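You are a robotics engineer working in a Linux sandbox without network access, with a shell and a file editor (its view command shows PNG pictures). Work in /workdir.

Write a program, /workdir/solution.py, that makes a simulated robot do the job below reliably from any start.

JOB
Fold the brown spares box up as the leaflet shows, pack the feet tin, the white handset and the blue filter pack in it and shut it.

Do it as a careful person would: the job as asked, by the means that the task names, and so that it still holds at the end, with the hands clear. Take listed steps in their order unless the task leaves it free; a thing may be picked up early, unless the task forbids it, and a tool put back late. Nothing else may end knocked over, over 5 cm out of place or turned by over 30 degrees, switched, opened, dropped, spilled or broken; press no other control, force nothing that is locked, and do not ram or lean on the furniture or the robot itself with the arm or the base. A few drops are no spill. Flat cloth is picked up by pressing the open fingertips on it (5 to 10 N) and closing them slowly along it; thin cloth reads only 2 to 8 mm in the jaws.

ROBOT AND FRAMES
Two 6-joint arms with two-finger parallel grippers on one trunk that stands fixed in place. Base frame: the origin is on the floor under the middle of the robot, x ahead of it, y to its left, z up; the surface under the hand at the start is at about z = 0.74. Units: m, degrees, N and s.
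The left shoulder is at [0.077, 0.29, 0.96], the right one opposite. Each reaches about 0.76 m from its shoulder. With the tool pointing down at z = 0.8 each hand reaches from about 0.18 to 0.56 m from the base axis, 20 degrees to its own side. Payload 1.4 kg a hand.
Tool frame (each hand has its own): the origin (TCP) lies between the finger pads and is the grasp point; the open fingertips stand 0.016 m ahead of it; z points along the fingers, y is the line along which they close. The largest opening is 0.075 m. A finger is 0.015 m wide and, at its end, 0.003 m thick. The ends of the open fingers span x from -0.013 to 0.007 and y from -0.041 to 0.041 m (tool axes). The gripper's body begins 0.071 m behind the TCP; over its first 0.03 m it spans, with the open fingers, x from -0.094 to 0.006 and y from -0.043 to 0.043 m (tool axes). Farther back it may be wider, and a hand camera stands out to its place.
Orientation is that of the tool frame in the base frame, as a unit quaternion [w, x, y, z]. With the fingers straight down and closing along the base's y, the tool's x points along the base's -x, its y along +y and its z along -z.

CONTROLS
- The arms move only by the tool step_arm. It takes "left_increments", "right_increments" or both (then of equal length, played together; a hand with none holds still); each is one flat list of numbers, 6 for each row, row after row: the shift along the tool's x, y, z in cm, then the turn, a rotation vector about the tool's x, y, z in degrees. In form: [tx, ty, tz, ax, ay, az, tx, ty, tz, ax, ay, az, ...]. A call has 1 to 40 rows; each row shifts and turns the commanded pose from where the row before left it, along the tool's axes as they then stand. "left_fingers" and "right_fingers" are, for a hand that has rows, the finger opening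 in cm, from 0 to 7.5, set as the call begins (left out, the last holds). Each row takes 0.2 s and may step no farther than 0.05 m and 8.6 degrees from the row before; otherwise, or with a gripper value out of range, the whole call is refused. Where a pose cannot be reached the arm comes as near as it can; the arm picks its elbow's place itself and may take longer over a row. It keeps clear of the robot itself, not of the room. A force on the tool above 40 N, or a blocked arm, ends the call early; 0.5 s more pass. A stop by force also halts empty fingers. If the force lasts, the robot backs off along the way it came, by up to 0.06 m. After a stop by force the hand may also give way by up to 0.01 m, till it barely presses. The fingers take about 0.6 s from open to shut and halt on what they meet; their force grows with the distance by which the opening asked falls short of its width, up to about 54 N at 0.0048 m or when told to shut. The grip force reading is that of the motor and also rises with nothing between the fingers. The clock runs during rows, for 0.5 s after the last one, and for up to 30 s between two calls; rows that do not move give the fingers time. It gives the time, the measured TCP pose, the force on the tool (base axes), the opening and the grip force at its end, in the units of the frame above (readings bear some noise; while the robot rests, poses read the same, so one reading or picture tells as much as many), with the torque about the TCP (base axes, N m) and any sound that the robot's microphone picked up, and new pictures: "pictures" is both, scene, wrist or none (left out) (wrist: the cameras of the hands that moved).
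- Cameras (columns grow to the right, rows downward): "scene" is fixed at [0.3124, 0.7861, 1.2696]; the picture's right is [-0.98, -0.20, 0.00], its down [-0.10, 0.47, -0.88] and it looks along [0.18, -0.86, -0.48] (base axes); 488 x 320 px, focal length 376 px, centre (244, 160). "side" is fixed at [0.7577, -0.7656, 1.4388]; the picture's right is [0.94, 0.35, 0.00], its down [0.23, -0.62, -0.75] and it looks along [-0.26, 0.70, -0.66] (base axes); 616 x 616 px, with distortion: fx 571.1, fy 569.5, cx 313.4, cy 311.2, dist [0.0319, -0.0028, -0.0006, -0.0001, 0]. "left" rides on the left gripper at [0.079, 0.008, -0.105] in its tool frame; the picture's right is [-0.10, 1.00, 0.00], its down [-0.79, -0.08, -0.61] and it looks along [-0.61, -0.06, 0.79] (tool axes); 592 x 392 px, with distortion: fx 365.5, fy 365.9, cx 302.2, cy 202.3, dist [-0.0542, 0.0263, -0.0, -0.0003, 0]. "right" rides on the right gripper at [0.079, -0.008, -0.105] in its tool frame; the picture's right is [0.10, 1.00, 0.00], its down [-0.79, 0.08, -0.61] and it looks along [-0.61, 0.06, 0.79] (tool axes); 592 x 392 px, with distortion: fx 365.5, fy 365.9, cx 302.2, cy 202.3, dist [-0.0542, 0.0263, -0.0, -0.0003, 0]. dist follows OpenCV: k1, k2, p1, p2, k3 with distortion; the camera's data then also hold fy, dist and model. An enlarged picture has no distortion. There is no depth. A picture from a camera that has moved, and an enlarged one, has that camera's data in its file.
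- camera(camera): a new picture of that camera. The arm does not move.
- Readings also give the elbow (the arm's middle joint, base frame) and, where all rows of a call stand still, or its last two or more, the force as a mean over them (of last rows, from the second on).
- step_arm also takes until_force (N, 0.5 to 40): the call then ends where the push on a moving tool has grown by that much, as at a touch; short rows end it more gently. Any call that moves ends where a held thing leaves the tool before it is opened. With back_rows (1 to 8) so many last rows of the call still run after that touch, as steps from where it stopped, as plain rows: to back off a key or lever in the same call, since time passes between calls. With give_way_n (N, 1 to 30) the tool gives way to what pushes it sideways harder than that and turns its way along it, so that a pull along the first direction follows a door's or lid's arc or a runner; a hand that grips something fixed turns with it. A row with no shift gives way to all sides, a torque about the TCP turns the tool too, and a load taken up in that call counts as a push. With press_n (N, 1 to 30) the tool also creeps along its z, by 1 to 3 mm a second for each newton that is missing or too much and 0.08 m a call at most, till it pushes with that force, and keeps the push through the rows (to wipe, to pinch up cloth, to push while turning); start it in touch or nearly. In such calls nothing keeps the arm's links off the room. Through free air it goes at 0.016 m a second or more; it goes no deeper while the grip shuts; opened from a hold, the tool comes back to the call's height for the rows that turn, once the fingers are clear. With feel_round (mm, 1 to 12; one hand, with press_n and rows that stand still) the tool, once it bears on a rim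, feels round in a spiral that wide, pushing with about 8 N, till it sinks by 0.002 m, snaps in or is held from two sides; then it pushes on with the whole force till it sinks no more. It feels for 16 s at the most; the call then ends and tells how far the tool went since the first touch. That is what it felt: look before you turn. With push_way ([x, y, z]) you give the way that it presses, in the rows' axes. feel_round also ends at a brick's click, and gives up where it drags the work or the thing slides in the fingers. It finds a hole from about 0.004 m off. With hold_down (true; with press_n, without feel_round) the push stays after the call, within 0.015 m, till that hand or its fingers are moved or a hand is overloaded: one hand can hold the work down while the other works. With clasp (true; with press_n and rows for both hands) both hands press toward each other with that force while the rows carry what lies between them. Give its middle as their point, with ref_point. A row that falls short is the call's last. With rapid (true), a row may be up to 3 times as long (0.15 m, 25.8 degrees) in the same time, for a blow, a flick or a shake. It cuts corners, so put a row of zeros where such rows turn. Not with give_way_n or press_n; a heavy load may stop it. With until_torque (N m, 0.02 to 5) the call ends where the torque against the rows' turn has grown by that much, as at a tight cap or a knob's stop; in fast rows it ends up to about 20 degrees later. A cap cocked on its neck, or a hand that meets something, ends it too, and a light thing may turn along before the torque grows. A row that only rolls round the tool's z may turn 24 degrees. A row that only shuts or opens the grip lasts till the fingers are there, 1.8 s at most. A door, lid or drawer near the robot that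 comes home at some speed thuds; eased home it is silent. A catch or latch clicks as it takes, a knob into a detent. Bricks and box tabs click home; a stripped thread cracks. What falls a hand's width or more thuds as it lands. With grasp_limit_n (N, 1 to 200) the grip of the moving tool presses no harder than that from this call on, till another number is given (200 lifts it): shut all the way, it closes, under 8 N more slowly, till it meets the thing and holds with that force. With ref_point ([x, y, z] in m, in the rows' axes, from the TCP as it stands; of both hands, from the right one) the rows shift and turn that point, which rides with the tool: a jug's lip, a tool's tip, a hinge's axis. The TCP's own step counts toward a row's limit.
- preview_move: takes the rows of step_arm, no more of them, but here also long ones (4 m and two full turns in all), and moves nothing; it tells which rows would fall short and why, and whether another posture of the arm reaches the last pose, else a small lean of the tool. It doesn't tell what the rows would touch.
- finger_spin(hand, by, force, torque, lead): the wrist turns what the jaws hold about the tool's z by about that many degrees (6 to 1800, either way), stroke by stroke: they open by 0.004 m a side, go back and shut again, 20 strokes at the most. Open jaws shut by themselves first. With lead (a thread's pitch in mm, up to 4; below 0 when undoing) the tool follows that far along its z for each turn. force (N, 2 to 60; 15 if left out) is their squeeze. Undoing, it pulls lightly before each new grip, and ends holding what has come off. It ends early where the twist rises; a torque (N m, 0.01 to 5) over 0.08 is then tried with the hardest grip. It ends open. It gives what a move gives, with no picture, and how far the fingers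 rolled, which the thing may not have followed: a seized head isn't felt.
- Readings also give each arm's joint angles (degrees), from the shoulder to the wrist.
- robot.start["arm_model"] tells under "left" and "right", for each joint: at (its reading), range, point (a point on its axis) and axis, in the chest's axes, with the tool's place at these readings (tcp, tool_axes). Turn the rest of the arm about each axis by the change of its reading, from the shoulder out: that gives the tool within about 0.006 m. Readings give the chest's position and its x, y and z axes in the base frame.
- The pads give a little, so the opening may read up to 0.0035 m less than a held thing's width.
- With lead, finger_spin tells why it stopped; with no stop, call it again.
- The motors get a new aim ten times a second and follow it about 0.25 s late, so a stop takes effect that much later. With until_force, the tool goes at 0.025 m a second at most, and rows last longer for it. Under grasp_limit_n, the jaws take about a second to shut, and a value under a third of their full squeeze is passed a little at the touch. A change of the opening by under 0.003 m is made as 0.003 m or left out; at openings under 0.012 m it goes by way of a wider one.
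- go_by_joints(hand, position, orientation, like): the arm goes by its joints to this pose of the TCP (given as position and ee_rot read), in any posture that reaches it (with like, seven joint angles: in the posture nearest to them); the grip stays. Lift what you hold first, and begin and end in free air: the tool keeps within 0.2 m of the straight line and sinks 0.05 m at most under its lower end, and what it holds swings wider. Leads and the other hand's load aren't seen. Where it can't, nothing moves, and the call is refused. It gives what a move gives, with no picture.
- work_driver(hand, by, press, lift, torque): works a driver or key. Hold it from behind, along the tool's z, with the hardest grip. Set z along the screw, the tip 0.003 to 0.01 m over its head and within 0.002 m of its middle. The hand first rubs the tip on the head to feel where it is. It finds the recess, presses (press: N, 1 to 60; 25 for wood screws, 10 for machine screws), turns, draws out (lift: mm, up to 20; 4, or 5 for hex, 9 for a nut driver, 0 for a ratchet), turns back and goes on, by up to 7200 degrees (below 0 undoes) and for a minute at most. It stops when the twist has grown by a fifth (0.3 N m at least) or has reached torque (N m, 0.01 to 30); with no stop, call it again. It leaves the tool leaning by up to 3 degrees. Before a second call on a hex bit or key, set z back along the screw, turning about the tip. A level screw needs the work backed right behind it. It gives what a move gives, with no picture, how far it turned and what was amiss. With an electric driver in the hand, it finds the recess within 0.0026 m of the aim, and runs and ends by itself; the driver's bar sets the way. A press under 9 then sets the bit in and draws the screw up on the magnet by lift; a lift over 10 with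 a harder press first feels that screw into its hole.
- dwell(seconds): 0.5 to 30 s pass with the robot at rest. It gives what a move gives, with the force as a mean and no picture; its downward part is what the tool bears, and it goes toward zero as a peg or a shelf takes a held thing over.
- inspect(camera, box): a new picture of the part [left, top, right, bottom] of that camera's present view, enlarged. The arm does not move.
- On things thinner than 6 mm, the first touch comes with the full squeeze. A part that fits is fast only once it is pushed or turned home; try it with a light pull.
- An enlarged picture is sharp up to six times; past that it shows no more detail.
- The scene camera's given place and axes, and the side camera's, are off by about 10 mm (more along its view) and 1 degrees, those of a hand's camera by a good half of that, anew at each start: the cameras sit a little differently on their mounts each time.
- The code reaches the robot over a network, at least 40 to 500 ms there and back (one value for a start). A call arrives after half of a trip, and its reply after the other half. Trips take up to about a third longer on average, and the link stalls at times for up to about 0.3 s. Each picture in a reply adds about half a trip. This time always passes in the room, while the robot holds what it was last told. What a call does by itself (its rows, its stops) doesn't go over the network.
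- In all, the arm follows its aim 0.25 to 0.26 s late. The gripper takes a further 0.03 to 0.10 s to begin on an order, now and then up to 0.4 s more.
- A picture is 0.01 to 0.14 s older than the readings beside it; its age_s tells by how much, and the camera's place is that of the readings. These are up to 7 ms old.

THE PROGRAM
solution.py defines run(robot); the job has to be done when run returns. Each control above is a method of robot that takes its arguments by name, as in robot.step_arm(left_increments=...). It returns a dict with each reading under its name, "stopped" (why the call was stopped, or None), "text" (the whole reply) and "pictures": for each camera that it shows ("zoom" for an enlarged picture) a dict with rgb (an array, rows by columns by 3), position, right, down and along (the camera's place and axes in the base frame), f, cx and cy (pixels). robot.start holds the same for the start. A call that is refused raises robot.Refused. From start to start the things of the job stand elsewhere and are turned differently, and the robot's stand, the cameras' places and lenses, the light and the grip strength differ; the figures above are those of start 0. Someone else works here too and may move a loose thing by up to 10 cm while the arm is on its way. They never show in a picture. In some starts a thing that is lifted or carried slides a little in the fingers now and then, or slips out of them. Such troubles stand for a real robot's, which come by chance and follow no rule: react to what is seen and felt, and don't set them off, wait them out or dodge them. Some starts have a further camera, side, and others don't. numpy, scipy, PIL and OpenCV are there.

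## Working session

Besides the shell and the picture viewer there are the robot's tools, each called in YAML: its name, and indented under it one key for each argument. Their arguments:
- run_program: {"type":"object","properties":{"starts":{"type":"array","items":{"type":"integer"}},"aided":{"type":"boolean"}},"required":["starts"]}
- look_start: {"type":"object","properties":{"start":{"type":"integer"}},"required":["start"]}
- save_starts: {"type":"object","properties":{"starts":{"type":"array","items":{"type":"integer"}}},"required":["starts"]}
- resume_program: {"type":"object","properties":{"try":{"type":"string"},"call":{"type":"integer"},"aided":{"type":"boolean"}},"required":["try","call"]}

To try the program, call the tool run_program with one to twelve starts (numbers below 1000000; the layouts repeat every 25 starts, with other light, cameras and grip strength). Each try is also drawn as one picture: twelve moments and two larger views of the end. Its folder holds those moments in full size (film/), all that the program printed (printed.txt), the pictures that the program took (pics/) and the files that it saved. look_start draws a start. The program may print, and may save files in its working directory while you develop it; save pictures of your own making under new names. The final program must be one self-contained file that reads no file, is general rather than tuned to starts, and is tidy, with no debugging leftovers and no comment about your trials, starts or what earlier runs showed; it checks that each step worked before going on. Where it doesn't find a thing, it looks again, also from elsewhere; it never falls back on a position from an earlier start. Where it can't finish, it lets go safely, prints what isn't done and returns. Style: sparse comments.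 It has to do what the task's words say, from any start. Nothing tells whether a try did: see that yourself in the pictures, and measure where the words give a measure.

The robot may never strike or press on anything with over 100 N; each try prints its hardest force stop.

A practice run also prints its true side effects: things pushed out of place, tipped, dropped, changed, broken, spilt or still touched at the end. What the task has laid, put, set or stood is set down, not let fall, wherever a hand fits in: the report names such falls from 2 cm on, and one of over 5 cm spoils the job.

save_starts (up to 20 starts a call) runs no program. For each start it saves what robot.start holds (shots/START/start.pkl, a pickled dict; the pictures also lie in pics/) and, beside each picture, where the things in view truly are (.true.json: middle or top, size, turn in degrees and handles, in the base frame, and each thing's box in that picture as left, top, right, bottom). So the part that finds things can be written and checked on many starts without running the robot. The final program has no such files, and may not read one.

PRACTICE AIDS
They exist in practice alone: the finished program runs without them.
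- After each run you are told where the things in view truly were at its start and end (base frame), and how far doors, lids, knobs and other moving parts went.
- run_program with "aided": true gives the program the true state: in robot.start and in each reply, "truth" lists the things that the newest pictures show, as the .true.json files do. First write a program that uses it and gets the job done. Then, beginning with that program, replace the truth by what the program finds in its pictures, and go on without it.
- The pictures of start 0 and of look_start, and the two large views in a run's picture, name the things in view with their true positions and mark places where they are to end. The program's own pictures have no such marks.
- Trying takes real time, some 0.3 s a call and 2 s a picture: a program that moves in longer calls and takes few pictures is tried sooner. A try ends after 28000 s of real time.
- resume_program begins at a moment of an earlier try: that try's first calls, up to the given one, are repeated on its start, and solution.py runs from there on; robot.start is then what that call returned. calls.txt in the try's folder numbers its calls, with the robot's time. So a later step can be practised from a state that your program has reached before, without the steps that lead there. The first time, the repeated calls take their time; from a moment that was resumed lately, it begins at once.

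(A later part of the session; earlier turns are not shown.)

```bash
cd /workdir; cat src/10_kin.py src/20_motion.py
```

```text
from types import SimpleNamespace

import cv2
import numpy as np
from scipy.spatial.distance import cdist
from scipy.spatial.transform import Rotation

TABLE = 0.74
HANDS = {"left": 1, "right": -1}
UP = np.array([0.0, 0.0, 1.0])


class Failed(Exception):
    """A step of the job could not be done."""


class Hindered(Exception):
    """A move could not be made or was stopped; the step may be tried again."""


class Cramped(Hindered):
    """No posture was found for a step."""


def vec(*values):
    return np.array(values, float)


def unit(v):
    return np.asarray(v, float) / (np.linalg.norm(v) + 1e-12)


def cross(a, b):
    return vec(a[1] * b[2] - a[2] * b[1], a[2] * b[0] - a[0] * b[2], a[0] * b[1] - a[1] * b[0])


def sind(degrees):
    return np.sin(np.radians(degrees))


def cosd(degrees):
    return np.cos(np.radians(degrees))


def polar(length, degrees):
    return length * vec(cosd(degrees), sind(degrees))


def bearing(v):
    return np.degrees(np.arctan2(v[1], v[0]))


def wrap(degrees, period=360.0):
    return (degrees + period / 2) % period - period / 2


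def rot(axis, angle):
    c, s = np.cos(angle), np.sin(angle)
    i, j = (axis + 1) % 3, (axis + 2) % 3
    R = np.eye(3)
    R[i, i] = R[j, j] = c
    R[j, i], R[i, j] = s, -s
    return R


def exp_rot(w):
    return cv2.Rodrigues(np.array(w, float))[0]


def log_rot(R):
    return Rotation.from_matrix(R).as_rotvec()


def between(a, b, t):
    """The pose a fraction t of the way from pose a to pose b."""
    return a[0] + (b[0] - a[0]) * t, a[1] @ exp_rot(log_rot(a[1].T @ b[1]) * t)


def raised(pose, height):
    return pose[0] + UP * height, pose[1]


# ---------------------------------------------------------------- arm model
# Poses are (point, axes); the point is the middle between the fingertips.

TIP = vec(0.001, 0.0, 0.016)
JOINT_LOW = np.radians([-140, -88, 16, -88, -88, -118])
JOINT_HIGH = np.radians([140, 118, 175, 88, 88, 118])
JOINT_AXES = (2, 1, 1, 1, 2, 0)
LINKS = np.array([[0.02, 0, 0], [0, 0, 0.264], [0.245, 0, 0.06], [0.0741, 0, 0], [0, 0, 0],
                  [0.1663 + TIP[2], 0, -0.044 - TIP[0]]])
FLANGE = np.array([[0, 0, 1.0], [0, 1, 0], [-1, 0, 0]])


def arm_base(hand):
    return vec(0.06, 0.3 * HANDS[hand], 0.96)


def chain(hand, q):
    """Joint points, joint axes and the tool's pose."""
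    p, R, points, axes = arm_base(hand), np.eye(3), [], []
    for axis, angle, link in zip(JOINT_AXES, q - vec(0, 0, np.pi / 2, 0, 0, 0), LINKS):
        points.append(p)
        axes.append(R[:, axis])
        R = R @ rot(axis, angle)
        p = p + R @ link
    return np.array(points), np.array(axes), p, R @ FLANGE


def solve_joints(hand, p, R):
    """Closed-form inverse of chain; toward what is out of reach the arm stretches."""
    wrist = p - R @ (TIP + (0.044, 0, 0.1663)) - arm_base(hand)
    turn = np.arctan2(wrist[1], wrist[0])
    local = rot(2, -turn) @ R @ FLANGE.T
    swing = np.arcsin(np.clip(local[1, 0], -1, 1))
    pitch = np.arctan2(-local[2, 0], local[0, 0])
    rest = rot(2, -swing) @ rot(1, -pitch) @ local
    r = np.hypot(wrist[0], wrist[1]) - LINKS[0, 0] - LINKS[3, 0] * np.cos(pitch)
    z = wrist[2] + LINKS[3, 0] * np.sin(pitch)
    upper, fore = LINKS[1, 2], np.linalg.norm(LINKS[2])
    c = (r * r + z * z - upper ** 2 - fore ** 2) / (2 * upper * fore)
    bend = np.arccos(np.clip(c, -1, 0.997))
    shoulder = np.arctan2(r, z) - np.arctan2(fore * np.sin(bend), upper + fore * np.cos(bend))
    elbow = bend + np.arctan2(LINKS[2, 2], LINKS[2, 0])
    return vec(turn, shoulder, elbow, pitch - shoulder - elbow + np.pi / 2, swing,
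               np.arctan2(rest[2, 1], rest[1, 1]))


def gravity_load(hand, q):
    P, A, _, R = chain(hand, q)
    masses = ((1.2, (P[1] + P[2]) / 2), (0.85, (P[2] + P[3]) / 2), (0.8, P[4]),
              (0.6, P[4] + 0.06 * R[:, 2]))
    load = np.zeros(6)
    for j in range(1, 5):
        lever = sum(m * (c - P[j]) for m, c in masses[j - 1:])
        load[j] = 9.81 * (A[j, 1] * lever[0] - A[j, 0] * lever[1])
    return load


def friction_band(hand, q):
    """How far each joint trails its command while it moves."""
    return np.radians(vec(0.35, 0.2 + 0.16 * abs(gravity_load(hand, q)[1]), 0.95, 1.2, 0.92, 0.97))


# Calibration: joint offsets, base shift, base tilt, camera shift, camera turn, sag, play.
ARM_SIGMA = np.r_[np.radians([1, 1, 1, 4, 4, 4]), [0.015] * 3, [0.012] * 2, [0.006] * 3,
                  [0.011] * 3, 0.5, 0.4]
SAG = np.radians([0, 0.05, 0.06, 0.45, 0.4, 0])
PLAY = np.radians([0.17, 0.1, 0.02, 0.06, 0.12, 0.06])


def true_pose(hand, q, cal, way=0.0):
    """The tool's pose for motor angles q; way is the direction each joint last moved in."""
    load = gravity_load(hand, q) - vec(0, 9, 4.5, 0, 0, 0)
    _, _, p, R = chain(hand, q + cal[:6] + SAG * (1 + cal[17]) * load - PLAY * (1 + cal[18]) * way)
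    tilt, centre = exp_rot((cal[9], cal[10], 0)), vec(0.35, 0.1 * HANDS[hand], 0.8)
    return centre + tilt @ (p - centre) + cal[6:9], tilt @ R


def motor_joints(hand, pose, cal):
    q = solve_joints(hand, pose[0] - cal[6:9], pose[1])
    for _ in range(2):
        q = np.clip(q, JOINT_LOW - 0.1, JOINT_HIGH + 0.1)
        (p, R), (true_p, true_R) = chain(hand, q)[2:], true_pose(hand, q - cal[:6], cal)
        q = solve_joints(hand, pose[0] + p - true_p, R @ true_R.T @ pose[1])
    return q - cal[:6]


def tool_axes(heading, lean=0.0, toward=0.0):
    """Fingers down with their flared side toward heading, then leant to point toward a bearing."""
    t = np.radians(toward)
    return (exp_rot(np.radians(lean) * vec(np.sin(t), -np.cos(t), 0))
            @ rot(2, np.radians(heading)) @ np.diag([-1.0, 1, -1]))


class Frame:
    """Level axes on the table, in mm and degrees; they may be mirrored."""

    def __init__(self, origin, ex, ey):
        self.origin, self.axes = origin, np.column_stack([ex, ey, UP])
        self.mirror = np.sign(cross(ex, ey)[2])

    def at(self, x, y, z=0.0):
        return self.world(vec(x, y, z))

    def world(self, points):
        return self.origin + points @ self.axes.T / 1000

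    def local(self, point):
        return 1000 * (point - self.origin) @ self.axes

    def sub(self, x, y, ex, ey):
        return Frame(self.at(x, y), self.axes[:, :2] @ ex, self.axes[:, :2] @ ey)

    def pose(self, x, y, z, heading, lean_x=0.0, lean_y=0.0, aside=0.0, push=(0, 0, 0), share=1.0):
        """Flared side toward heading, fingers pointing along x and y by the leans.

        With aside, the tool's middle lies that far from the point along the closing line, toward x.
        """
        heading, lean_x, lean_y = np.radians([heading, lean_x, lean_y])
        R = self.axes @ rot(1, -lean_x) @ rot(0, lean_y) @ rot(2, heading) * (-1, self.mirror, -1)
        shift = -np.sign(np.sin(heading)) * self.mirror * aside / 1000 * R[:, 1]
        force = self.axes @ push
        return self.at(x, y, z) + shift, R, np.r_[force, share * cross(force, shift)]


# ---------------------------------------------------------------- motion

STIFFNESS = vec(75, 75, 75, 20, 11, 11)
DROOP = np.radians([0, 0.12, 0.25, 0, 0, 0])
NO_PUSH = np.zeros(6)


def joint_load(hand, q, push):
    """The joint torques that give a force and a torque at the fingertips."""
    points, axes, p, _ = chain(hand, q)
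    return np.cross(axes, p - points) @ push[:3] + axes @ push[3:]


class Arms:
    """Moves both tools along true paths, leading each joint by its friction."""

    def __init__(self, robot):
        self.robot = robot
        self.reading = robot.start
        self.cal = {h: np.zeros(len(ARM_SIGMA)) for h in HANDS}
        self.command = {h: self.read_pose(h) for h in HANDS}
        self.way = {h: np.zeros(6) for h in HANDS}
        self.goal = {h: None for h in HANDS}
        self.aimed = {h: self.joints(h) for h in HANDS}
        self.leading = {h: np.zeros(6) for h in HANDS}
        self.adrift = set(HANDS)
        self.heard = ""

    def read_pose(self, hand):
        return chain(hand, self.joints(hand))[2:]

    def joints(self, hand):
        """The joint readings, refined by the finer position reading."""
        a = self.reading[hand + "_joint angles"]
        side = HANDS[hand]
        q = np.radians([-side * a[0], a[1], a[3], a[4], side * (a[5] - 90), -side * a[6]])
        points, axes, p, R = chain(hand, q)
        J = np.cross(axes, p - points)
        return q + J @ np.linalg.solve(J.T @ J, self.reading[hand + "_position"] + R @ TIP - p)

    def pose(self, hand):
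        q = self.joints(hand)
        if self.goal[hand]:
            q = q - SAG * joint_load(hand, q, self.goal[hand][2])
        return true_pose(hand, q, self.cal[hand], self.way[hand])

    def opening(self, hand):
        return 1000 * self.reading[hand + "_gripper_width"]

    def grip(self, hand):
        return self.reading[hand + "_finger_force"]

    def send(self, commands, insist=False, **options):
        """Plays equally long lists of commanded poses, split to fit the limits of a row."""
        rows = {h: [] for h in commands}
        ends = []
        last = {h: self.command[h] for h in commands}
        for i in range(len(next(iter(commands.values())))):
            parts = int(max(max(np.linalg.norm(c[i][0] - last[h][0]) / 0.045,
                                np.linalg.norm(log_rot(last[h][1].T @ c[i][1])) / 0.145)
                            for h, c in commands.items())) + 1
            first = dict(last)
            for k in range(1, parts + 1):
                for h, c in commands.items():
                    (p0, R0), (p, R) = last[h], between(first[h], c[i], k / parts)
                    shift = R0.T @ (p - R @ TIP - p0 + R0 @ TIP)
                    rows[h].append(np.r_[100 * shift, np.degrees(log_rot(R0.T @ R))])
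                    last[h] = (p, R)
                ends.append(dict(last))
        for i in range(0, len(ends), 40):
            before = {h: self.joints(h) for h in HANDS}
            call = {h + "_increments": np.ravel(r[i:i + 40]).tolist() for h, r in rows.items()}
            check = "" if insist else self.robot.preview_move(**call)["text"]
            if "fall short" in check:
                self.goal.update(dict.fromkeys(commands))
                raise Hindered(check)
            self.reading = self.robot.step_arm(**call, **options)
            self.heard += self.reading.get("heard") or ""
            self.command.update(ends[min(i + 40, len(ends)) - 1])
            for h in HANDS:
                self.way[h] = np.clip(self.way[h] + (self.joints(h) - before[h]) / PLAY, -1, 1)
                trail = solve_joints(h, *self.command[h]) - self.joints(h)
                sliding = np.abs(trail) > 0.6 * friction_band(h, self.joints(h))
                moved = np.abs(self.joints(h) - before[h]) > 0.003
                self.way[h] = np.where(sliding & moved, np.sign(trail), self.way[h])
            if self.reading["stopped"]:
                self.command = {h: self.read_pose(h) for h in HANDS}
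                self.goal = {h: None for h in HANDS}
                self.adrift = set(HANDS)
                raise Hindered(self.reading["stopped"])

    def lead(self, hand, pose, push):
        """The command that makes the soft joints reach a pose and push with a force."""
        q = motor_joints(hand, pose, self.cal[hand])
        nearest = true_pose(hand, np.clip(q, JOINT_LOW, JOINT_HIGH), self.cal[hand])
        if np.linalg.norm(nearest[0] - pose[0]) > 0.022:
            raise Hindered(f"a pose is out of the {hand} hand's reach")
        moving = np.abs(q - self.aimed[hand]) > 0.001
        self.leading[hand] = np.where(moving, np.sign(q - self.aimed[hand]), self.leading[hand])
        self.aimed[hand] = np.where(moving, q, self.aimed[hand])
        aim = (q + self.leading[hand] * (0.85 * friction_band(hand, q) + PLAY) - DROOP
               + joint_load(hand, q, push) * (1 / STIFFNESS + SAG))
        return chain(hand, np.clip(aim, JOINT_LOW + 0.03, JOINT_HIGH - 0.03))[2:]

    def anchor(self, hand):
        """At the start and after a stop the command is only roughly known; this sets it afresh."""
        p, R = self.command[hand]
        try:
            self.reading = self.robot.go_by_joints(
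                hand=hand, position=(p - R @ TIP).tolist(),
                orientation=np.roll(Rotation.from_matrix(R).as_quat(), 1).tolist(),
                like=list(self.reading[hand + "_joint angles"]))
        except self.robot.Refused:
            return
        self.adrift.discard(hand)

    def travel(self, goals, **options):
        """Goes through free air by the joints, so that no wrist turns past its limit."""
        paths = {}
        for h, goal in goals.items():
            if h in self.adrift:
                self.anchor(h)
            start = (self.goal[h] or self.pose(h))[:2]
            q0, q1 = (motor_joints(h, pose[:2], self.cal[h]) for pose in (start, goal))
            paths[h] = []
            for t in (0.2, 0.4, 0.6, 0.8):
                paths[h].append(true_pose(h, q0 + t * (q1 - q0), self.cal[h]))
            paths[h].append(goal)
        self.move(paths, step=0.04, turn=8, **options)

    def bear(self, hand, push, pose=None, **options):
        """Pushes from where the hand stands, or from a pose close by."""
        pose = (pose or self.pose(hand))[:2]
        self.goal[hand] = (*pose, self.goal[hand][2] if self.goal[hand] else NO_PUSH)
        self.aimed[hand] = motor_joints(hand, pose, self.cal[hand])
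        self.leading[hand] = np.zeros(6)
        self.move({hand: [(*pose, np.r_[push, 0, 0, 0][:6])]}, **options)

    def move(self, paths, step=0.03, turn=6.0, rest=1, fingers=None, **options):
        """Moves each hand through its waypoints (point, axes[, push]); the hands share the legs."""
        commands = {h: [] for h in paths}
        last = {h: self.goal[h] or (*self.pose(h), NO_PUSH) for h in paths}
        for i in range(max(len(w) for w in paths.values())):
            to = {h: (*w[min(i, len(w) - 1)], NO_PUSH)[:3] for h, w in paths.items()}
            n = int(max(max(np.linalg.norm(to[h][0] - last[h][0]) / step,
                            np.degrees(np.linalg.norm(log_rot(last[h][1].T @ to[h][1]))) / turn,
                            (np.linalg.norm(to[h][2][:3]) - np.linalg.norm(last[h][2][:3])) / 2.5)
                        for h in paths)) + 1
            for h in paths:
                for t in np.arange(1, n + 1) / n:
                    push = last[h][2] + t * (to[h][2] - last[h][2])
                    commands[h].append(self.lead(h, between(last[h], to[h], t), push))
            last = to
        self.goal.update(last)
        options.update({h + "_fingers": float(np.clip(fingers, 0, 75)) / 10
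                        for h in paths if fingers is not None})
        self.send({h: c + c[-1:] * rest for h, c in commands.items()}, **options)
```

```bash
cd /workdir; cat src/30_plan.py src/40_box.py src/50_sight.py
```

```text
# ---------------------------------------------------------------- choosing postures

HAND_BALLS = np.array([[-10, 35, -12, 6], [-10, -35, -12, 6], [40, 38, -76, 6], [40, -38, -76, 6],
                       [-92, 20, -77, 12], [-92, -20, -77, 12], [-48, 0, -135, 36],
                       [87, 0, -135, 18], [-45, 0, -182, 36]]) / 1000
BALL_RADII = np.r_[HAND_BALLS[:, 3], 0.035, 0.052, 0.04]


def arm_room(hand, poses, opening, cal):
    """For many poses at once: the joints' margin in degrees, and balls that cover the arm."""
    p, R = np.array([w[0] for w in poses]) - cal[6:9], np.array([w[1] for w in poses])
    wrist = p - R @ (TIP + (0.044, 0, 0.1663))
    reach = wrist - arm_base(hand)
    span = np.hypot(reach[:, 0], reach[:, 1])
    out = reach * (1, 1, 0) / span[:, None]
    side = np.cross(UP, out)
    swing = np.arcsin(np.clip((R[:, :, 2] * side).sum(1), -1, 1))
    pitch = np.arctan2(-R[:, 2, 2], (R[:, :, 2] * out).sum(1))
    along = np.cos(pitch)[:, None] * out - np.sin(pitch)[:, None] * UP
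    back = np.cross(along, side)
    roll = np.arctan2((R[:, :, 1] * back).sum(1), -(R[:, :, 0] * back).sum(1))
    r = span - LINKS[0, 0] - LINKS[3, 0] * np.cos(pitch)
    z = reach[:, 2] + LINKS[3, 0] * np.sin(pitch)
    upper, fore = LINKS[1, 2], np.linalg.norm(LINKS[2])
    c = (r * r + z * z - upper ** 2 - fore ** 2) / (2 * upper * fore)
    bend = np.arccos(np.clip(c, -1, 1)) - 3 * np.maximum(c - 1, 0)
    shoulder = np.arctan2(r, z) - np.arctan2(fore * np.sin(bend), upper + fore * np.cos(bend))
    elbow = bend + np.arctan2(LINKS[2, 2], LINKS[2, 0])
    q = np.c_[0 * r, shoulder, elbow, pitch - shoulder - elbow + np.pi / 2, swing, roll] - cal[:6]
    room = np.minimum(q - JOINT_LOW, JOINT_HIGH - q)
    room[:, 2] = (room[:, 2] - 0.1) / 2
    local = HAND_BALLS[:, :3] + np.sign(HAND_BALLS[:, 1:2]) * vec(0, opening / 2000, 0)
    knuckle = wrist - 0.068 * along
    forearm = np.sin(shoulder + bend)[:, None] * out + np.cos(shoulder + bend)[:, None] * UP
    balls = np.concatenate([p[:, None] + local @ R.transpose(0, 2, 1),
                            np.stack([wrist + 0.068 * back, knuckle, knuckle - 0.12 * forearm], 1)], 1)
    return np.degrees(room.min(1)), balls


def finger_points(pose, opening):
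    """Points along the fingers' outer edges."""
    up = np.arange(0.0, 71.0, 5.0)
    thickness, flare = np.interp(up, (0, 27, 66), (2, 6.5, 23)), np.interp(up, (0, 50, 70), (6, 56, 95))
    lines = [np.c_[x, side * (y + opening / 2), -up] for side in (1, -1)
             for x, y in ((6 + 0 * up, thickness), (-flare, np.minimum(thickness, 5)))]
    return pose[0] + np.concatenate(lines) @ pose[1].T / 1000


def room_in_box(frame, pose, opening):
    """How far the fingers stay from the walls, in mm."""
    points = frame.local(finger_points(pose, opening))
    return np.min((81, 77) - np.abs(points[points[:, 2] < WALL + 7, :2]), initial=50)


def room_from(points, pose):
    """How far the hand's body and camera stay from the points, in mm."""
    balls = pose[0] + HAND_BALLS[2:, :3] @ pose[1].T
    return 1000 * (cdist(points, balls) - HAND_BALLS[2:, 3]).min()


def led_poses(hand, poses):
    """The commands lie beyond the poses that push hard, and need room as well."""
    led = []
    for p, R, *push in poses:
        if push and np.abs(push[0]).max() > 8:
            q = solve_joints(hand, p, R)
            led.append(chain(hand, q + joint_load(hand, q, push[0]) / STIFFNESS)[2:])
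    return led


def tightness(arms, obstacles, stage):
    """The least room, in mm, that the hands' (poses, opening) leave; a degree counts as 2.5 mm."""
    if not isinstance(stage, dict):
        return stage
    room, covers = [], []
    for hand, (poses, opening) in stage.items():
        margin, balls = arm_room(hand, poses + led_poses(hand, poses), opening, arms.cal[hand])
        slack = 8 * (np.arange(len(margin)) >= len(poses))
        plinth = np.maximum(np.maximum(balls - (0.162, 0.47, 0.88), (-1, -0.47, 0.76) - balls), 0)
        plinth = 1000 * (np.linalg.norm(plinth, axis=2) - BALL_RADII).min(1) - 8
        room += [(np.minimum(2.5 * margin, plinth) + slack).min(),
                 1000 * (balls[:len(poses), 2:, 2] - BALL_RADII[2:] - TABLE).min()]
        covers.append(balls.reshape(-1, 3))
        if len(obstacles):
            body = balls[:len(poses), 2:].reshape(-1, 3) + arms.cal[hand][6:9]
            room.append(1000 * (cdist(body, obstacles).min(1) - np.resize(BALL_RADII[2:], len(body))).min())
    if len(covers) == 2:
        a, b = [np.resize(BALL_RADII, len(c)) for c in covers]
        room.append(1000 * (cdist(*covers) - a[:, None] - b).min() - 10)
    return min(room)


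def choose(arms, obstacles, stages, ranges, rng, enough=25.0):
    """Picks the values that leave the arms most room in all the stages that they give.

    A range is (low, liked, high, cost of straying) or a dict of options and their costs.
    """
    bounds = [(0, 0, len(r) - 1e-6, 0) if isinstance(r, dict) else r for r in ranges.values()]
    low, liked, high, weight = np.array(bounds, float).T

    def judged(x):
        cost = weight @ ((x - liked) / np.maximum(high - liked, liked - low).clip(1e-6)) ** 2
        choice = SimpleNamespace(**dict(zip(ranges, x)))
        for (name, options), value in zip(ranges.items(), x):
            if isinstance(options, dict):
                option = list(options)[int(value)]
                setattr(choice, name, option)
                cost += options[option]
        choice.room = min(tightness(arms, obstacles, stage) for stage in stages(choice))
        return cost - min(choice.room, enough), x, choice

    tried = [judged(liked)]
    if tried[0][2].room >= enough:
        return tried[0][2]
    tried += [judged(x) for x in rng.uniform(low, high, (25 * len(low), len(low)))]
    for spread, kept in ((0.25, 12), (0.2, 8), (0.15, 4), (0.1, 2), (0.06, 1), (0.03, 1)):
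        tried = sorted(tried, key=lambda t: t[0])[:kept]
        for i in np.arange(12 * len(low)) % kept:
            change = spread * (high - low) * rng.normal(size=len(low)) * (rng.random(len(low)) < 0.5)
            tried[i] = min(tried[i], judged(np.clip(tried[i][1] + change, low, high)), key=lambda t: t[0])
    return tried[0][2]


# ---------------------------------------------------------------- the box
# Box axes, in mm from the middle of its base: y toward the lid, x toward the robot.

NEAR, FAR, BACK, FRONT = 1, -1, 1, -1
HALF, WALL, RIDGE, INNER, LID, FLAP, WING = 86.5, 45.1, 6.7, 44.0, 163.0, 36.7, 36.8
CARD, EAR_HINGE, WING_HINGE = 3.0, 83.2, 82.1


class Panel:
    """A convex piece of the blank, with points along its rim."""

    def __init__(self, parent, hinge, out, corners):
        self.parent, self.hinge, self.axis = parent, vec(*hinge, 0), cross(vec(*out, 0), UP)
        self.corners = np.array([vec(*c, 0) for c in corners])
        sides = np.roll(self.corners, -1, 0) - self.corners
        normals = np.array([unit(cross(side, UP)) for side in sides])
        self.normals = normals * np.sign(normals[0] @ (self.corners[0] - self.corners.mean(0)))
        self.offsets = (self.normals * self.corners).sum(1)
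        counts = (np.linalg.norm(sides, axis=1) / 5).astype(int)
        rim = [(corner + side * (i + 0.8) / (count + 0.6), normal)
               for corner, side, normal, count in zip(self.corners, sides, self.normals, counts)
               for i in range(count)]
        self.rim, self.outward = np.array(rim).transpose(1, 0, 2)


def make_panels():
    def strip(parent, y, length, near_width, far_width):
        corners = [(-near_width, y), (near_width, y), (far_width, y + length), (-far_width, y + length)]
        return Panel(parent, (0, y), (0, np.sign(length)), corners)

    panels = {"base": strip(None, -HALF, 2 * HALF, HALF, HALF),
              "front": strip("base", -HALF, -WALL, 88, 88),
              "ridge": strip("front", -HALF - WALL, -RIDGE, 84, 84),
              "inner": strip("ridge", -HALF - WALL - RIDGE, -INNER, 83.5, 80.8),
              "back": strip("base", HALF, WALL, HALF, HALF),
              "lid": strip("back", HALF + WALL, LID, WING_HINGE, WING_HINGE),
              "flap": strip("lid", HALF + WALL + LID, FLAP, 76.8, 65.4)}
    wing = [(WING_HINGE, 137.8), (96.3, 142.7), (107.3, 157), (118.9, 178), (118.9, 273.7), (WING_HINGE, 288)]
    for k in (NEAR, FAR):
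        side = [(HALF, -EAR_HINGE), (HALF + WALL, -EAR_HINGE), (HALF + WALL, EAR_HINGE), (HALF, EAR_HINGE)]
        panels["side", k] = Panel("base", (k * HALF, 0), (k, 0), np.multiply(side, (k, 1)))
        panels["wing", k] = Panel("lid", (k * WING_HINGE, 0), (k, 0), np.multiply(wing, (k, 1)))
        tab = [(31.5, -182.3), (63.5, -182.3), (63.5, -185), (31.5, -185)]
        panels["tab", k] = Panel("inner", tab[0], (0, -1), np.multiply(tab, (k, 1)))
        for end, tip in ((FRONT, 143.2), (BACK, 135.1)):
            ear = [(89.9, EAR_HINGE), (129.7, EAR_HINGE), (129.7, tip - 19.3), (119.6, tip), (89.9, tip)]
            panels["ear", k, end] = Panel(("side", k), (0, end * EAR_HINGE), (0, end),
                                          np.multiply(ear, (k, end)))
    return panels


PANELS = make_panels()


def box_frame(x, y, heading, mirror):
    """The box's axes when its lid lies toward heading (in radians)."""
    along = rot(2, heading)[:, 0]
    return Frame(vec(x, y, TABLE), mirror * cross(along, UP), along)


def carried_by(names):
    """These panels and all that hang on them."""
    names = list(names)
    for name, panel in PANELS.items():
        if panel.parent in names and name not in names:
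            names.append(name)
    return names


def foldable(name, angle):
    """Whether a crease can come to rest at this angle."""
    return (-55 if name[0] == "ear" else -2) <= angle <= (115 if name[0] == "ear" or name == "inner" else 100)


class Shape:
    """The blank with its creases folded by the given angles."""

    def __init__(self, angles):
        self.places = {}
        for name, panel in PANELS.items():
            R, t = self.places.get(panel.parent, (np.eye(3), UP * CARD / 2))
            turn = exp_rot(np.radians(angles[name]) * panel.axis)
            self.places[name] = R @ turn, t + R @ (panel.hinge - turn @ panel.hinge)

    def rim(self, names=PANELS):
        """Rim points, their outward directions and their panels' normals."""
        parts = []
        for name in names:
            (R, t), panel = self.places[name], PANELS[name]
            parts.append([panel.rim @ R.T + t, panel.outward @ R.T, 0 * panel.rim + R[:, 2]])
        return np.concatenate(parts, axis=1)

    def depth(self, eye, points):
        """How far beyond each point the line of sight first meets the card."""
        nearest = np.full(len(points), np.inf)
        for name, (R, t) in self.places.items():
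            origin, rays = (eye - t) @ R, (points - eye) @ R
            share = -origin[2] / (rays[:, 2] + 1e-9)
            hits = origin + share[:, None] * rays
            inside = (hits @ PANELS[name].normals.T < PANELS[name].offsets + 1).all(1) & (share > 0)
            nearest = np.where(inside, np.minimum(nearest, share), nearest)
        return (nearest - 1) * np.linalg.norm(points - eye, axis=1)

    def outline(self, eye, names=PANELS):
        """Rim points as seen from eye, the way out from each, and which lie against table or card."""
        points, outward, normals = self.rim(names)
        aside = np.cross(np.cross(normals, outward), eye - points)
        aside *= (np.sign((aside * outward).sum(1)) / np.linalg.norm(aside, axis=1))[:, None]
        points = points + CARD / 2 * normals * np.sign((aside * normals).sum(1))[:, None]
        probes = np.concatenate([points + 1.5 * aside, points + 4.5 * aside])
        beyond = self.depth(eye, probes).reshape(2, -1).min(0)
        return points, aside, np.isinf(beyond), np.isfinite(beyond) & (beyond > 6)


# ---------------------------------------------------------------- seeing

def band(value, low, high, soft):
    """1 between low and high, fading to 0 over soft."""
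    return np.clip(np.minimum(value - low, high - value) / soft + 1, 0, 1)


class View:
    """A picture from a hand's camera, with its colours taken relative to the table's."""

    def __init__(self, arms, hand, picture):
        self.arms, self.hand, self.q, self.way = arms, hand, arms.joints(hand), arms.way[hand].copy()
        self.cal = self.pose = None
        p, R = arms.read_pose(hand)
        axes = np.column_stack([picture[key] for key in ("right", "down", "along")])
        self.mount = R.T @ (picture["position"] - p), R.T @ axes
        self.focal = vec(picture["f"], picture.get("fy", picture["f"]))
        self.centre = vec(picture["cx"], picture["cy"]) - 0.5
        self.lens = picture.get("dist", np.zeros(5))
        red, green, blue = np.log(cv2.GaussianBlur(np.float32(picture["rgb"]), (0, 0), 0.8) + 6).T
        self.colours = np.stack([(red + green + blue) / 3, red - blue, 2 * green - red - blue]).T.copy()

    def table_colour(self):
        x, y = np.mgrid[0.3:0.65:0.005, -0.4:0.5:0.005]
        colours = self.sample(self.colours, self.pixels(np.stack([x, y, 0 * x + TABLE], -1)))
        colours = colours[colours[..., 0] > 0]
        return np.median(colours[colours[:, 0] >= np.percentile(colours[:, 0], 80)], axis=0)

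    def balance(self, table_colour, fingers):
        self.colours -= np.float32(table_colour)
        light, warm, green = self.colours.transpose(2, 0, 1)
        self.brown = band(warm, 0.3, 0.75, 0.12) * band(green, -0.04, 0.2, 0.08) * band(light, -1.7, 1, 0.3)
        self.card = self.brown * band(light, -1.3, 1, 0.3)
        self.table = band(warm, -0.15, 0.14, 0.12) * band(light, -0.9, 1, 0.4)
        self.cloth = band(warm, 0.5, 9, 0.15) * band(green, -9, -0.25, 0.15)
        self.clear = cv2.fillPoly(np.ones_like(self.card), fingers, 0)
        self.card *= self.clear
        self.table *= self.clear

    def mind_floor(self, edge):
        """Beyond the table's edge, what is brown but dark is floor rather than card."""
        eye, axes = self.place()
        a, b, c = cross(vec(0, 1, 0), vec(edge, 0, TABLE) - eye) @ axes
        v, u = np.indices(self.card.shape)
        beyond = a * (u - self.centre[0]) / self.focal[0] + b * (v - self.centre[1]) / self.focal[1] + c > 0
        self.card[beyond] *= band(self.colours[beyond, 0], -0.8, 1, 0.2)

    def place(self, cal=None):
        cal = self.arms.cal[self.hand] if cal is None else cal
        if cal is not self.cal:
            p, R = true_pose(self.hand, self.q, cal, self.way)
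            self.cal = cal
            self.pose = p + R @ (self.mount[0] + cal[11:14]), R @ exp_rot(cal[14:17]) @ self.mount[1]
        return self.pose

    def project(self, seen):
        """Pixels of points given in the camera's axes."""
        k1, k2, p1, p2, k3 = self.lens
        x, y = np.moveaxis(seen[..., :2] / np.maximum(seen[..., 2:], 1e-3), -1, 0)
        r2 = np.minimum(x * x + y * y, 2)
        gain = 1 + r2 * (k1 + r2 * (k2 + r2 * k3)) + np.clip(2 * p1 * y + 2 * p2 * x, -0.1, 0.1)
        return np.stack([x * gain + p2 * r2, y * gain + p1 * r2], -1) * self.focal + self.centre

    def pixels(self, points):
        eye, axes = self.place()
        return self.project((points - eye) @ axes)

    @staticmethod
    def sample(image, pixels):
        grid = np.float32(np.clip(pixels, -9, 9999)).reshape(-1, pixels.shape[-2], 2)
        if grid.size == 0:
            return np.zeros(pixels.shape[:-1] + image.shape[2:])
        values = cv2.remap(image, grid, None, cv2.INTER_LINEAR)
        return values.reshape(pixels.shape[:-1] + image.shape[2:])

    def outline(self, frame, shape, names=PANELS):
        """Points of the box's outline against the table, and the way out from each."""
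        points, aside, outer, _ = shape.outline(frame.local(self.place()[0]), names)
        return frame.world(points[outer]), aside[outer] @ frame.axes.T

    def across(self, points, aside, offsets):
        """The pixels on lines across an edge, and the lines' directions."""
        pixels = self.pixels(points)
        normals = self.pixels(points + 0.001 * aside) - pixels
        normals /= np.linalg.norm(normals, axis=1, keepdims=True) + 1e-9
        return pixels[:, None] + offsets[:, None] * normals[:, None], normals

    def pull(self, frame, shape, names, reach):
        """Normal equations for the small motion that lays the outline on the edges seen near it."""
        points, aside = self.outline(frame, shape, names)
        offsets = np.arange(-reach - 3.0, reach + 3.1, 0.5)
        lines, normals = self.across(points, aside, offsets)
        warm = self.sample(self.colours, lines)[..., 1]
        drop = (warm[:, 4:-8] - warm[:, 8:-4]) * (self.sample(self.card, lines)[:, :-12] > 0.3)
        drop *= self.sample(self.table, lines)[:, 12:] > 0.3
        best = np.argmax(drop * (1 - 0.2 * (offsets[6:-6] / reach) ** 2), axis=1)
        rows = np.nonzero((drop.max(1) > 0.12) & (best > 0) & (best < drop.shape[1] - 1))[0]
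        a, b, c = (warm[rows, best[rows] + i + 4] - warm[rows, best[rows] + i + 8] for i in (-1, 0, 1))
        miss = offsets[best[rows] + 6] + np.clip(0.25 * (c - a) / np.maximum(2 * b - a - c, 1e-3), -0.5, 0.5)
        eye, axes = self.place()
        seen = (points[rows] - eye) @ axes
        slope = np.stack([((self.project(seen + step) - self.project(seen)) * normals[rows]).sum(1)
                          for step in 1e-4 * np.eye(3)], 1) / 1e-4
        J = np.c_[slope, np.cross(seen, slope)]
        weight = 0.3 / ((0.25 * reach) ** 2 + miss ** 2)
        return J.T @ (J * weight[:, None]), J.T @ (weight * miss)

    def support(self, frame, shape, names):
        """How well the picture bears out the edges of these panels."""
        points, aside, outer, inner = shape.outline(frame.local(self.place()[0]), names)
        lines, _ = self.across(frame.world(points), aside @ frame.axes.T, vec(-8, -4, -1.5, 1.5, 4, 8))
        card, brown, clear = (self.sample(image, lines) for image in (self.card, self.brown, self.clear))
        light = self.sample(self.colours, lines)[..., 0]
        inside = brown[:, 2::-1]
        outside = np.maximum(card[:, 3:], brown[:, 3:] * band(light[:, 2::-1] - light[:, 3:], -0.12, 0.12, 0.2))
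        against_table = (1.8 * inside * (1 - outside) - 1 + 0.5 * inside * outside) * clear[:, 2::-1] * clear[:, 3:]
        step = np.abs(light[:, 3] - light[:, 2]) - 0.5 * np.abs(light[:, 4] - light[:, 3])
        against_card = (np.clip(step / 0.15, 0, 1) - 0.35 - (1 - brown[:, 1:4].max(1))) * clear[:, 1] * clear[:, 4]
        return against_table[outer].mean(1).sum() + against_card[inner].sum()


def camera_balance(views):
    """The table's colour in a camera, and the outlines of the fingers, which are dark in every view."""
    colour = np.median([view.table_colour() for view in views], axis=0)
    dark = np.percentile([view.colours[..., 0] for view in views], 85, axis=0) < colour[0] - 0.8
    fingers = cv2.dilate(cv2.erode(np.uint8(dark), np.ones((3, 3))), np.ones((11, 11)))
    return colour, list(cv2.findContours(fingers, cv2.RETR_EXTERNAL, cv2.CHAIN_APPROX_TC89_L1)[0])


VIEW_NOISE = np.diag([0.0003 ** 2] * 3 + [0.001 ** 2] * 3)


class Box:
    """Where the box is believed to lie and how far each crease is folded."""

    def __init__(self):
        self.place, self.mirror = vec(0.42, 0.0, 0.0), 1
        self.angles = dict.fromkeys(PANELS, 0.0)

    @property
    def frame(self):
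        return box_frame(*self.place, self.mirror)

    def rim(self, place=None):
        frame = self.frame if place is None else box_frame(*place, self.mirror)
        return frame.world(Shape(self.angles).rim()[0][::3])

    def search(self, views, shift, turn, names=PANELS):
        """Tries places up to shift (m) and turn (degrees) away, coarsely first."""
        shape = Shape(self.angles)
        outlines = [view.outline(self.frame, shape, names) for view in views]

        def scores(moves, margin, stride):
            turns = Rotation.from_rotvec(moves[:, 2:] * UP).as_matrix().transpose(0, 2, 1)
            total = 0.0
            for view, (points, aside) in zip(views, outlines):
                for sign, image in ((-1, view.card - view.table), (1, view.table - view.card)):
                    probes = (points + sign * margin * aside - self.frame.origin)[::stride] @ turns
                    probes += (self.frame.origin + moves * (1, 1, 0))[:, None]
                    total = total + view.sample(image, view.pixels(probes)).sum(1)
            return total

        def grid(step, shifts, turns):
            cells = np.mgrid[-shifts:shifts + 1, -shifts:shifts + 1, -turns:turns + 1]
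            return cells.reshape(3, -1).T * (step, step, step / 0.2)

        step = max(shift / 10, 0.008)
        moves = grid(step, round(shift / step), round(np.radians(turn) * 0.2 / step))
        while True:
            stride = 6 if len(moves) > 2000 else 2
            found = np.concatenate([scores(moves[i:i + 5000], 0.8 * step + 0.002, stride)
                                    for i in range(0, len(moves), 5000)])
            moves, step = moves[np.argsort(-found)[:30]], step / 2
            if step < 0.0012:
                break
            moves = np.unique((moves[:, None] + grid(step, 1, 1)).reshape(-1, 3).round(6), axis=0)
        self.place = self.place + moves[0]

    def refine(self, views, reaches, names=PANELS, arms=None):
        """Lays the outline on the edges; given the arms, it also corrects their calibration."""
        shape, count = Shape(self.angles), len(ARM_SIGMA) if arms else 0
        slots = {hand: 3 + i * count + np.arange(count) for i, hand in enumerate(HANDS)}
        scale = np.r_[0.05, 0.05, 0.2, ARM_SIGMA[:count]]

        def relative(view, change):
            frame = box_frame(*(self.place + change[:3]), self.mirror)
            eye, axes = view.place(arms.cal[view.hand] + change[3:] if arms else None)
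            return axes.T @ (frame.origin - eye), axes.T @ frame.axes

        for reach in reaches:
            H, g = np.eye(3 + 2 * count), np.zeros(3 + 2 * count)
            if arms:
                g[3:] = np.concatenate([-arms.cal[hand] / ARM_SIGMA for hand in HANDS])
            for view in views:
                p0, R0 = relative(view, 0 * scale)
                J = np.zeros((6, len(g)))
                for slot, change in zip(np.r_[0:3, slots[view.hand]], 1e-3 * np.diag(scale)):
                    p, R = relative(view, change)
                    turn = R @ np.linalg.inv(R0)
                    J[:, slot] = 1e3 * np.r_[p - turn @ p0, turn[2, 1], turn[0, 2], turn[1, 0]]
                weight, pull = view.pull(self.frame, shape, names, reach)
                trust = J.T @ np.linalg.inv(np.eye(6) + weight @ VIEW_NOISE)
                H, g = H + trust @ weight @ J, g + trust @ pull
            change = np.linalg.solve(H, g)
            self.place = self.place + change[:3] * scale[:3]
            for hand in HANDS if arms else ():
                arms.cal[hand] = arms.cal[hand] + change[slots[hand]] * ARM_SIGMA

    def discover(self, views, arms):
        """Finds the flat blank, either way round, and calibrates the arms on it; tells if it fits."""
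        self.search(views[12:20], 0.28, 180)
        found = self.place, np.r_[self.frame.at(0, LID + FLAP - RIDGE - INNER)[:2], self.place[2] + np.pi]
        for widest in (40, 70):
            for self.place in found:
                self.mirror = 1 if np.sin(self.place[2]) < 0 else -1
                self.refine(views, (widest, widest, 40, 30, 30, 20, 12, 6, 3, 2, 2), arms=arms)
                if self.agreement(views) > 0.9:
                    return True
                arms.cal = {hand: 0 * ARM_SIGMA for hand in HANDS}
        return False

    def measure(self, views, creases, guesses):
        """Turns one crease after the other, from each guess, to the angles that the pictures bear out."""
        frame = self.frame
        names = set(carried_by(creases) + [PANELS[name].parent for name in creases])

        def support(angles):
            shape = Shape(angles)
            return sum(view.support(frame, shape, names) for view in views)

        def turned(angles, name, by, carry):
            changed = {**angles, name: angles[name] + by}
            for child in creases:
                if PANELS[child].parent == name and not carry:
                    changed[child] -= by * (PANELS[child].axis @ PANELS[name].axis)
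            return changed

        def improved(angles, changes):
            for name in creases:
                scale = 0.5 if name in ("back", "lid") else 1.0
                tried = [turned(angles, name, by * scale, carry) for by in changes
                         for carry in {True, name not in ("front", "ridge", "back", "lid")}]
                angles = max([angles] + [a for a in tried if all(foldable(n, a[n]) for n in creases)], key=support)
            return angles

        best = max((improved(improved({**self.angles, **guess}, range(-20, 21, 4)), range(-124, 125, 4))
                    for guess in guesses), key=support)
        for changes in (range(-12, 13, 2), range(-4, 5), range(-2, 3)):
            best = improved(best, changes)
        self.angles.update(best)

    def follow(self, views, creases=(), hoped=None, shift=0.024):
        """Finds the box where it has moved to, and how far these creases stand now."""
        steady = [name for name in PANELS if name not in carried_by(creases)]
        self.search(views, shift, 300 * shift, steady)
        self.refine(views, (4, 2), steady)
        if creases:
            self.measure(views, creases, [{}, dict(zip(creases, hoped))] if hoped else [{}])
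            self.refine(views, (2,))

    def agreement(self, views):
        """The share of the outline in sight that has card inside it and table outside."""
        shape, right, wrong = Shape(self.angles), 0.0, 0.0
        for view in views:
            lines, _ = view.across(*view.outline(self.frame, shape), vec(-3, 3))
            card, table = view.sample(view.card, lines), view.sample(view.table, lines)
            right += card[:, 0] @ table[:, 1]
            wrong += np.maximum(table[:, 0], card[:, 1]).sum()
        return right / (right + wrong + 10)
```

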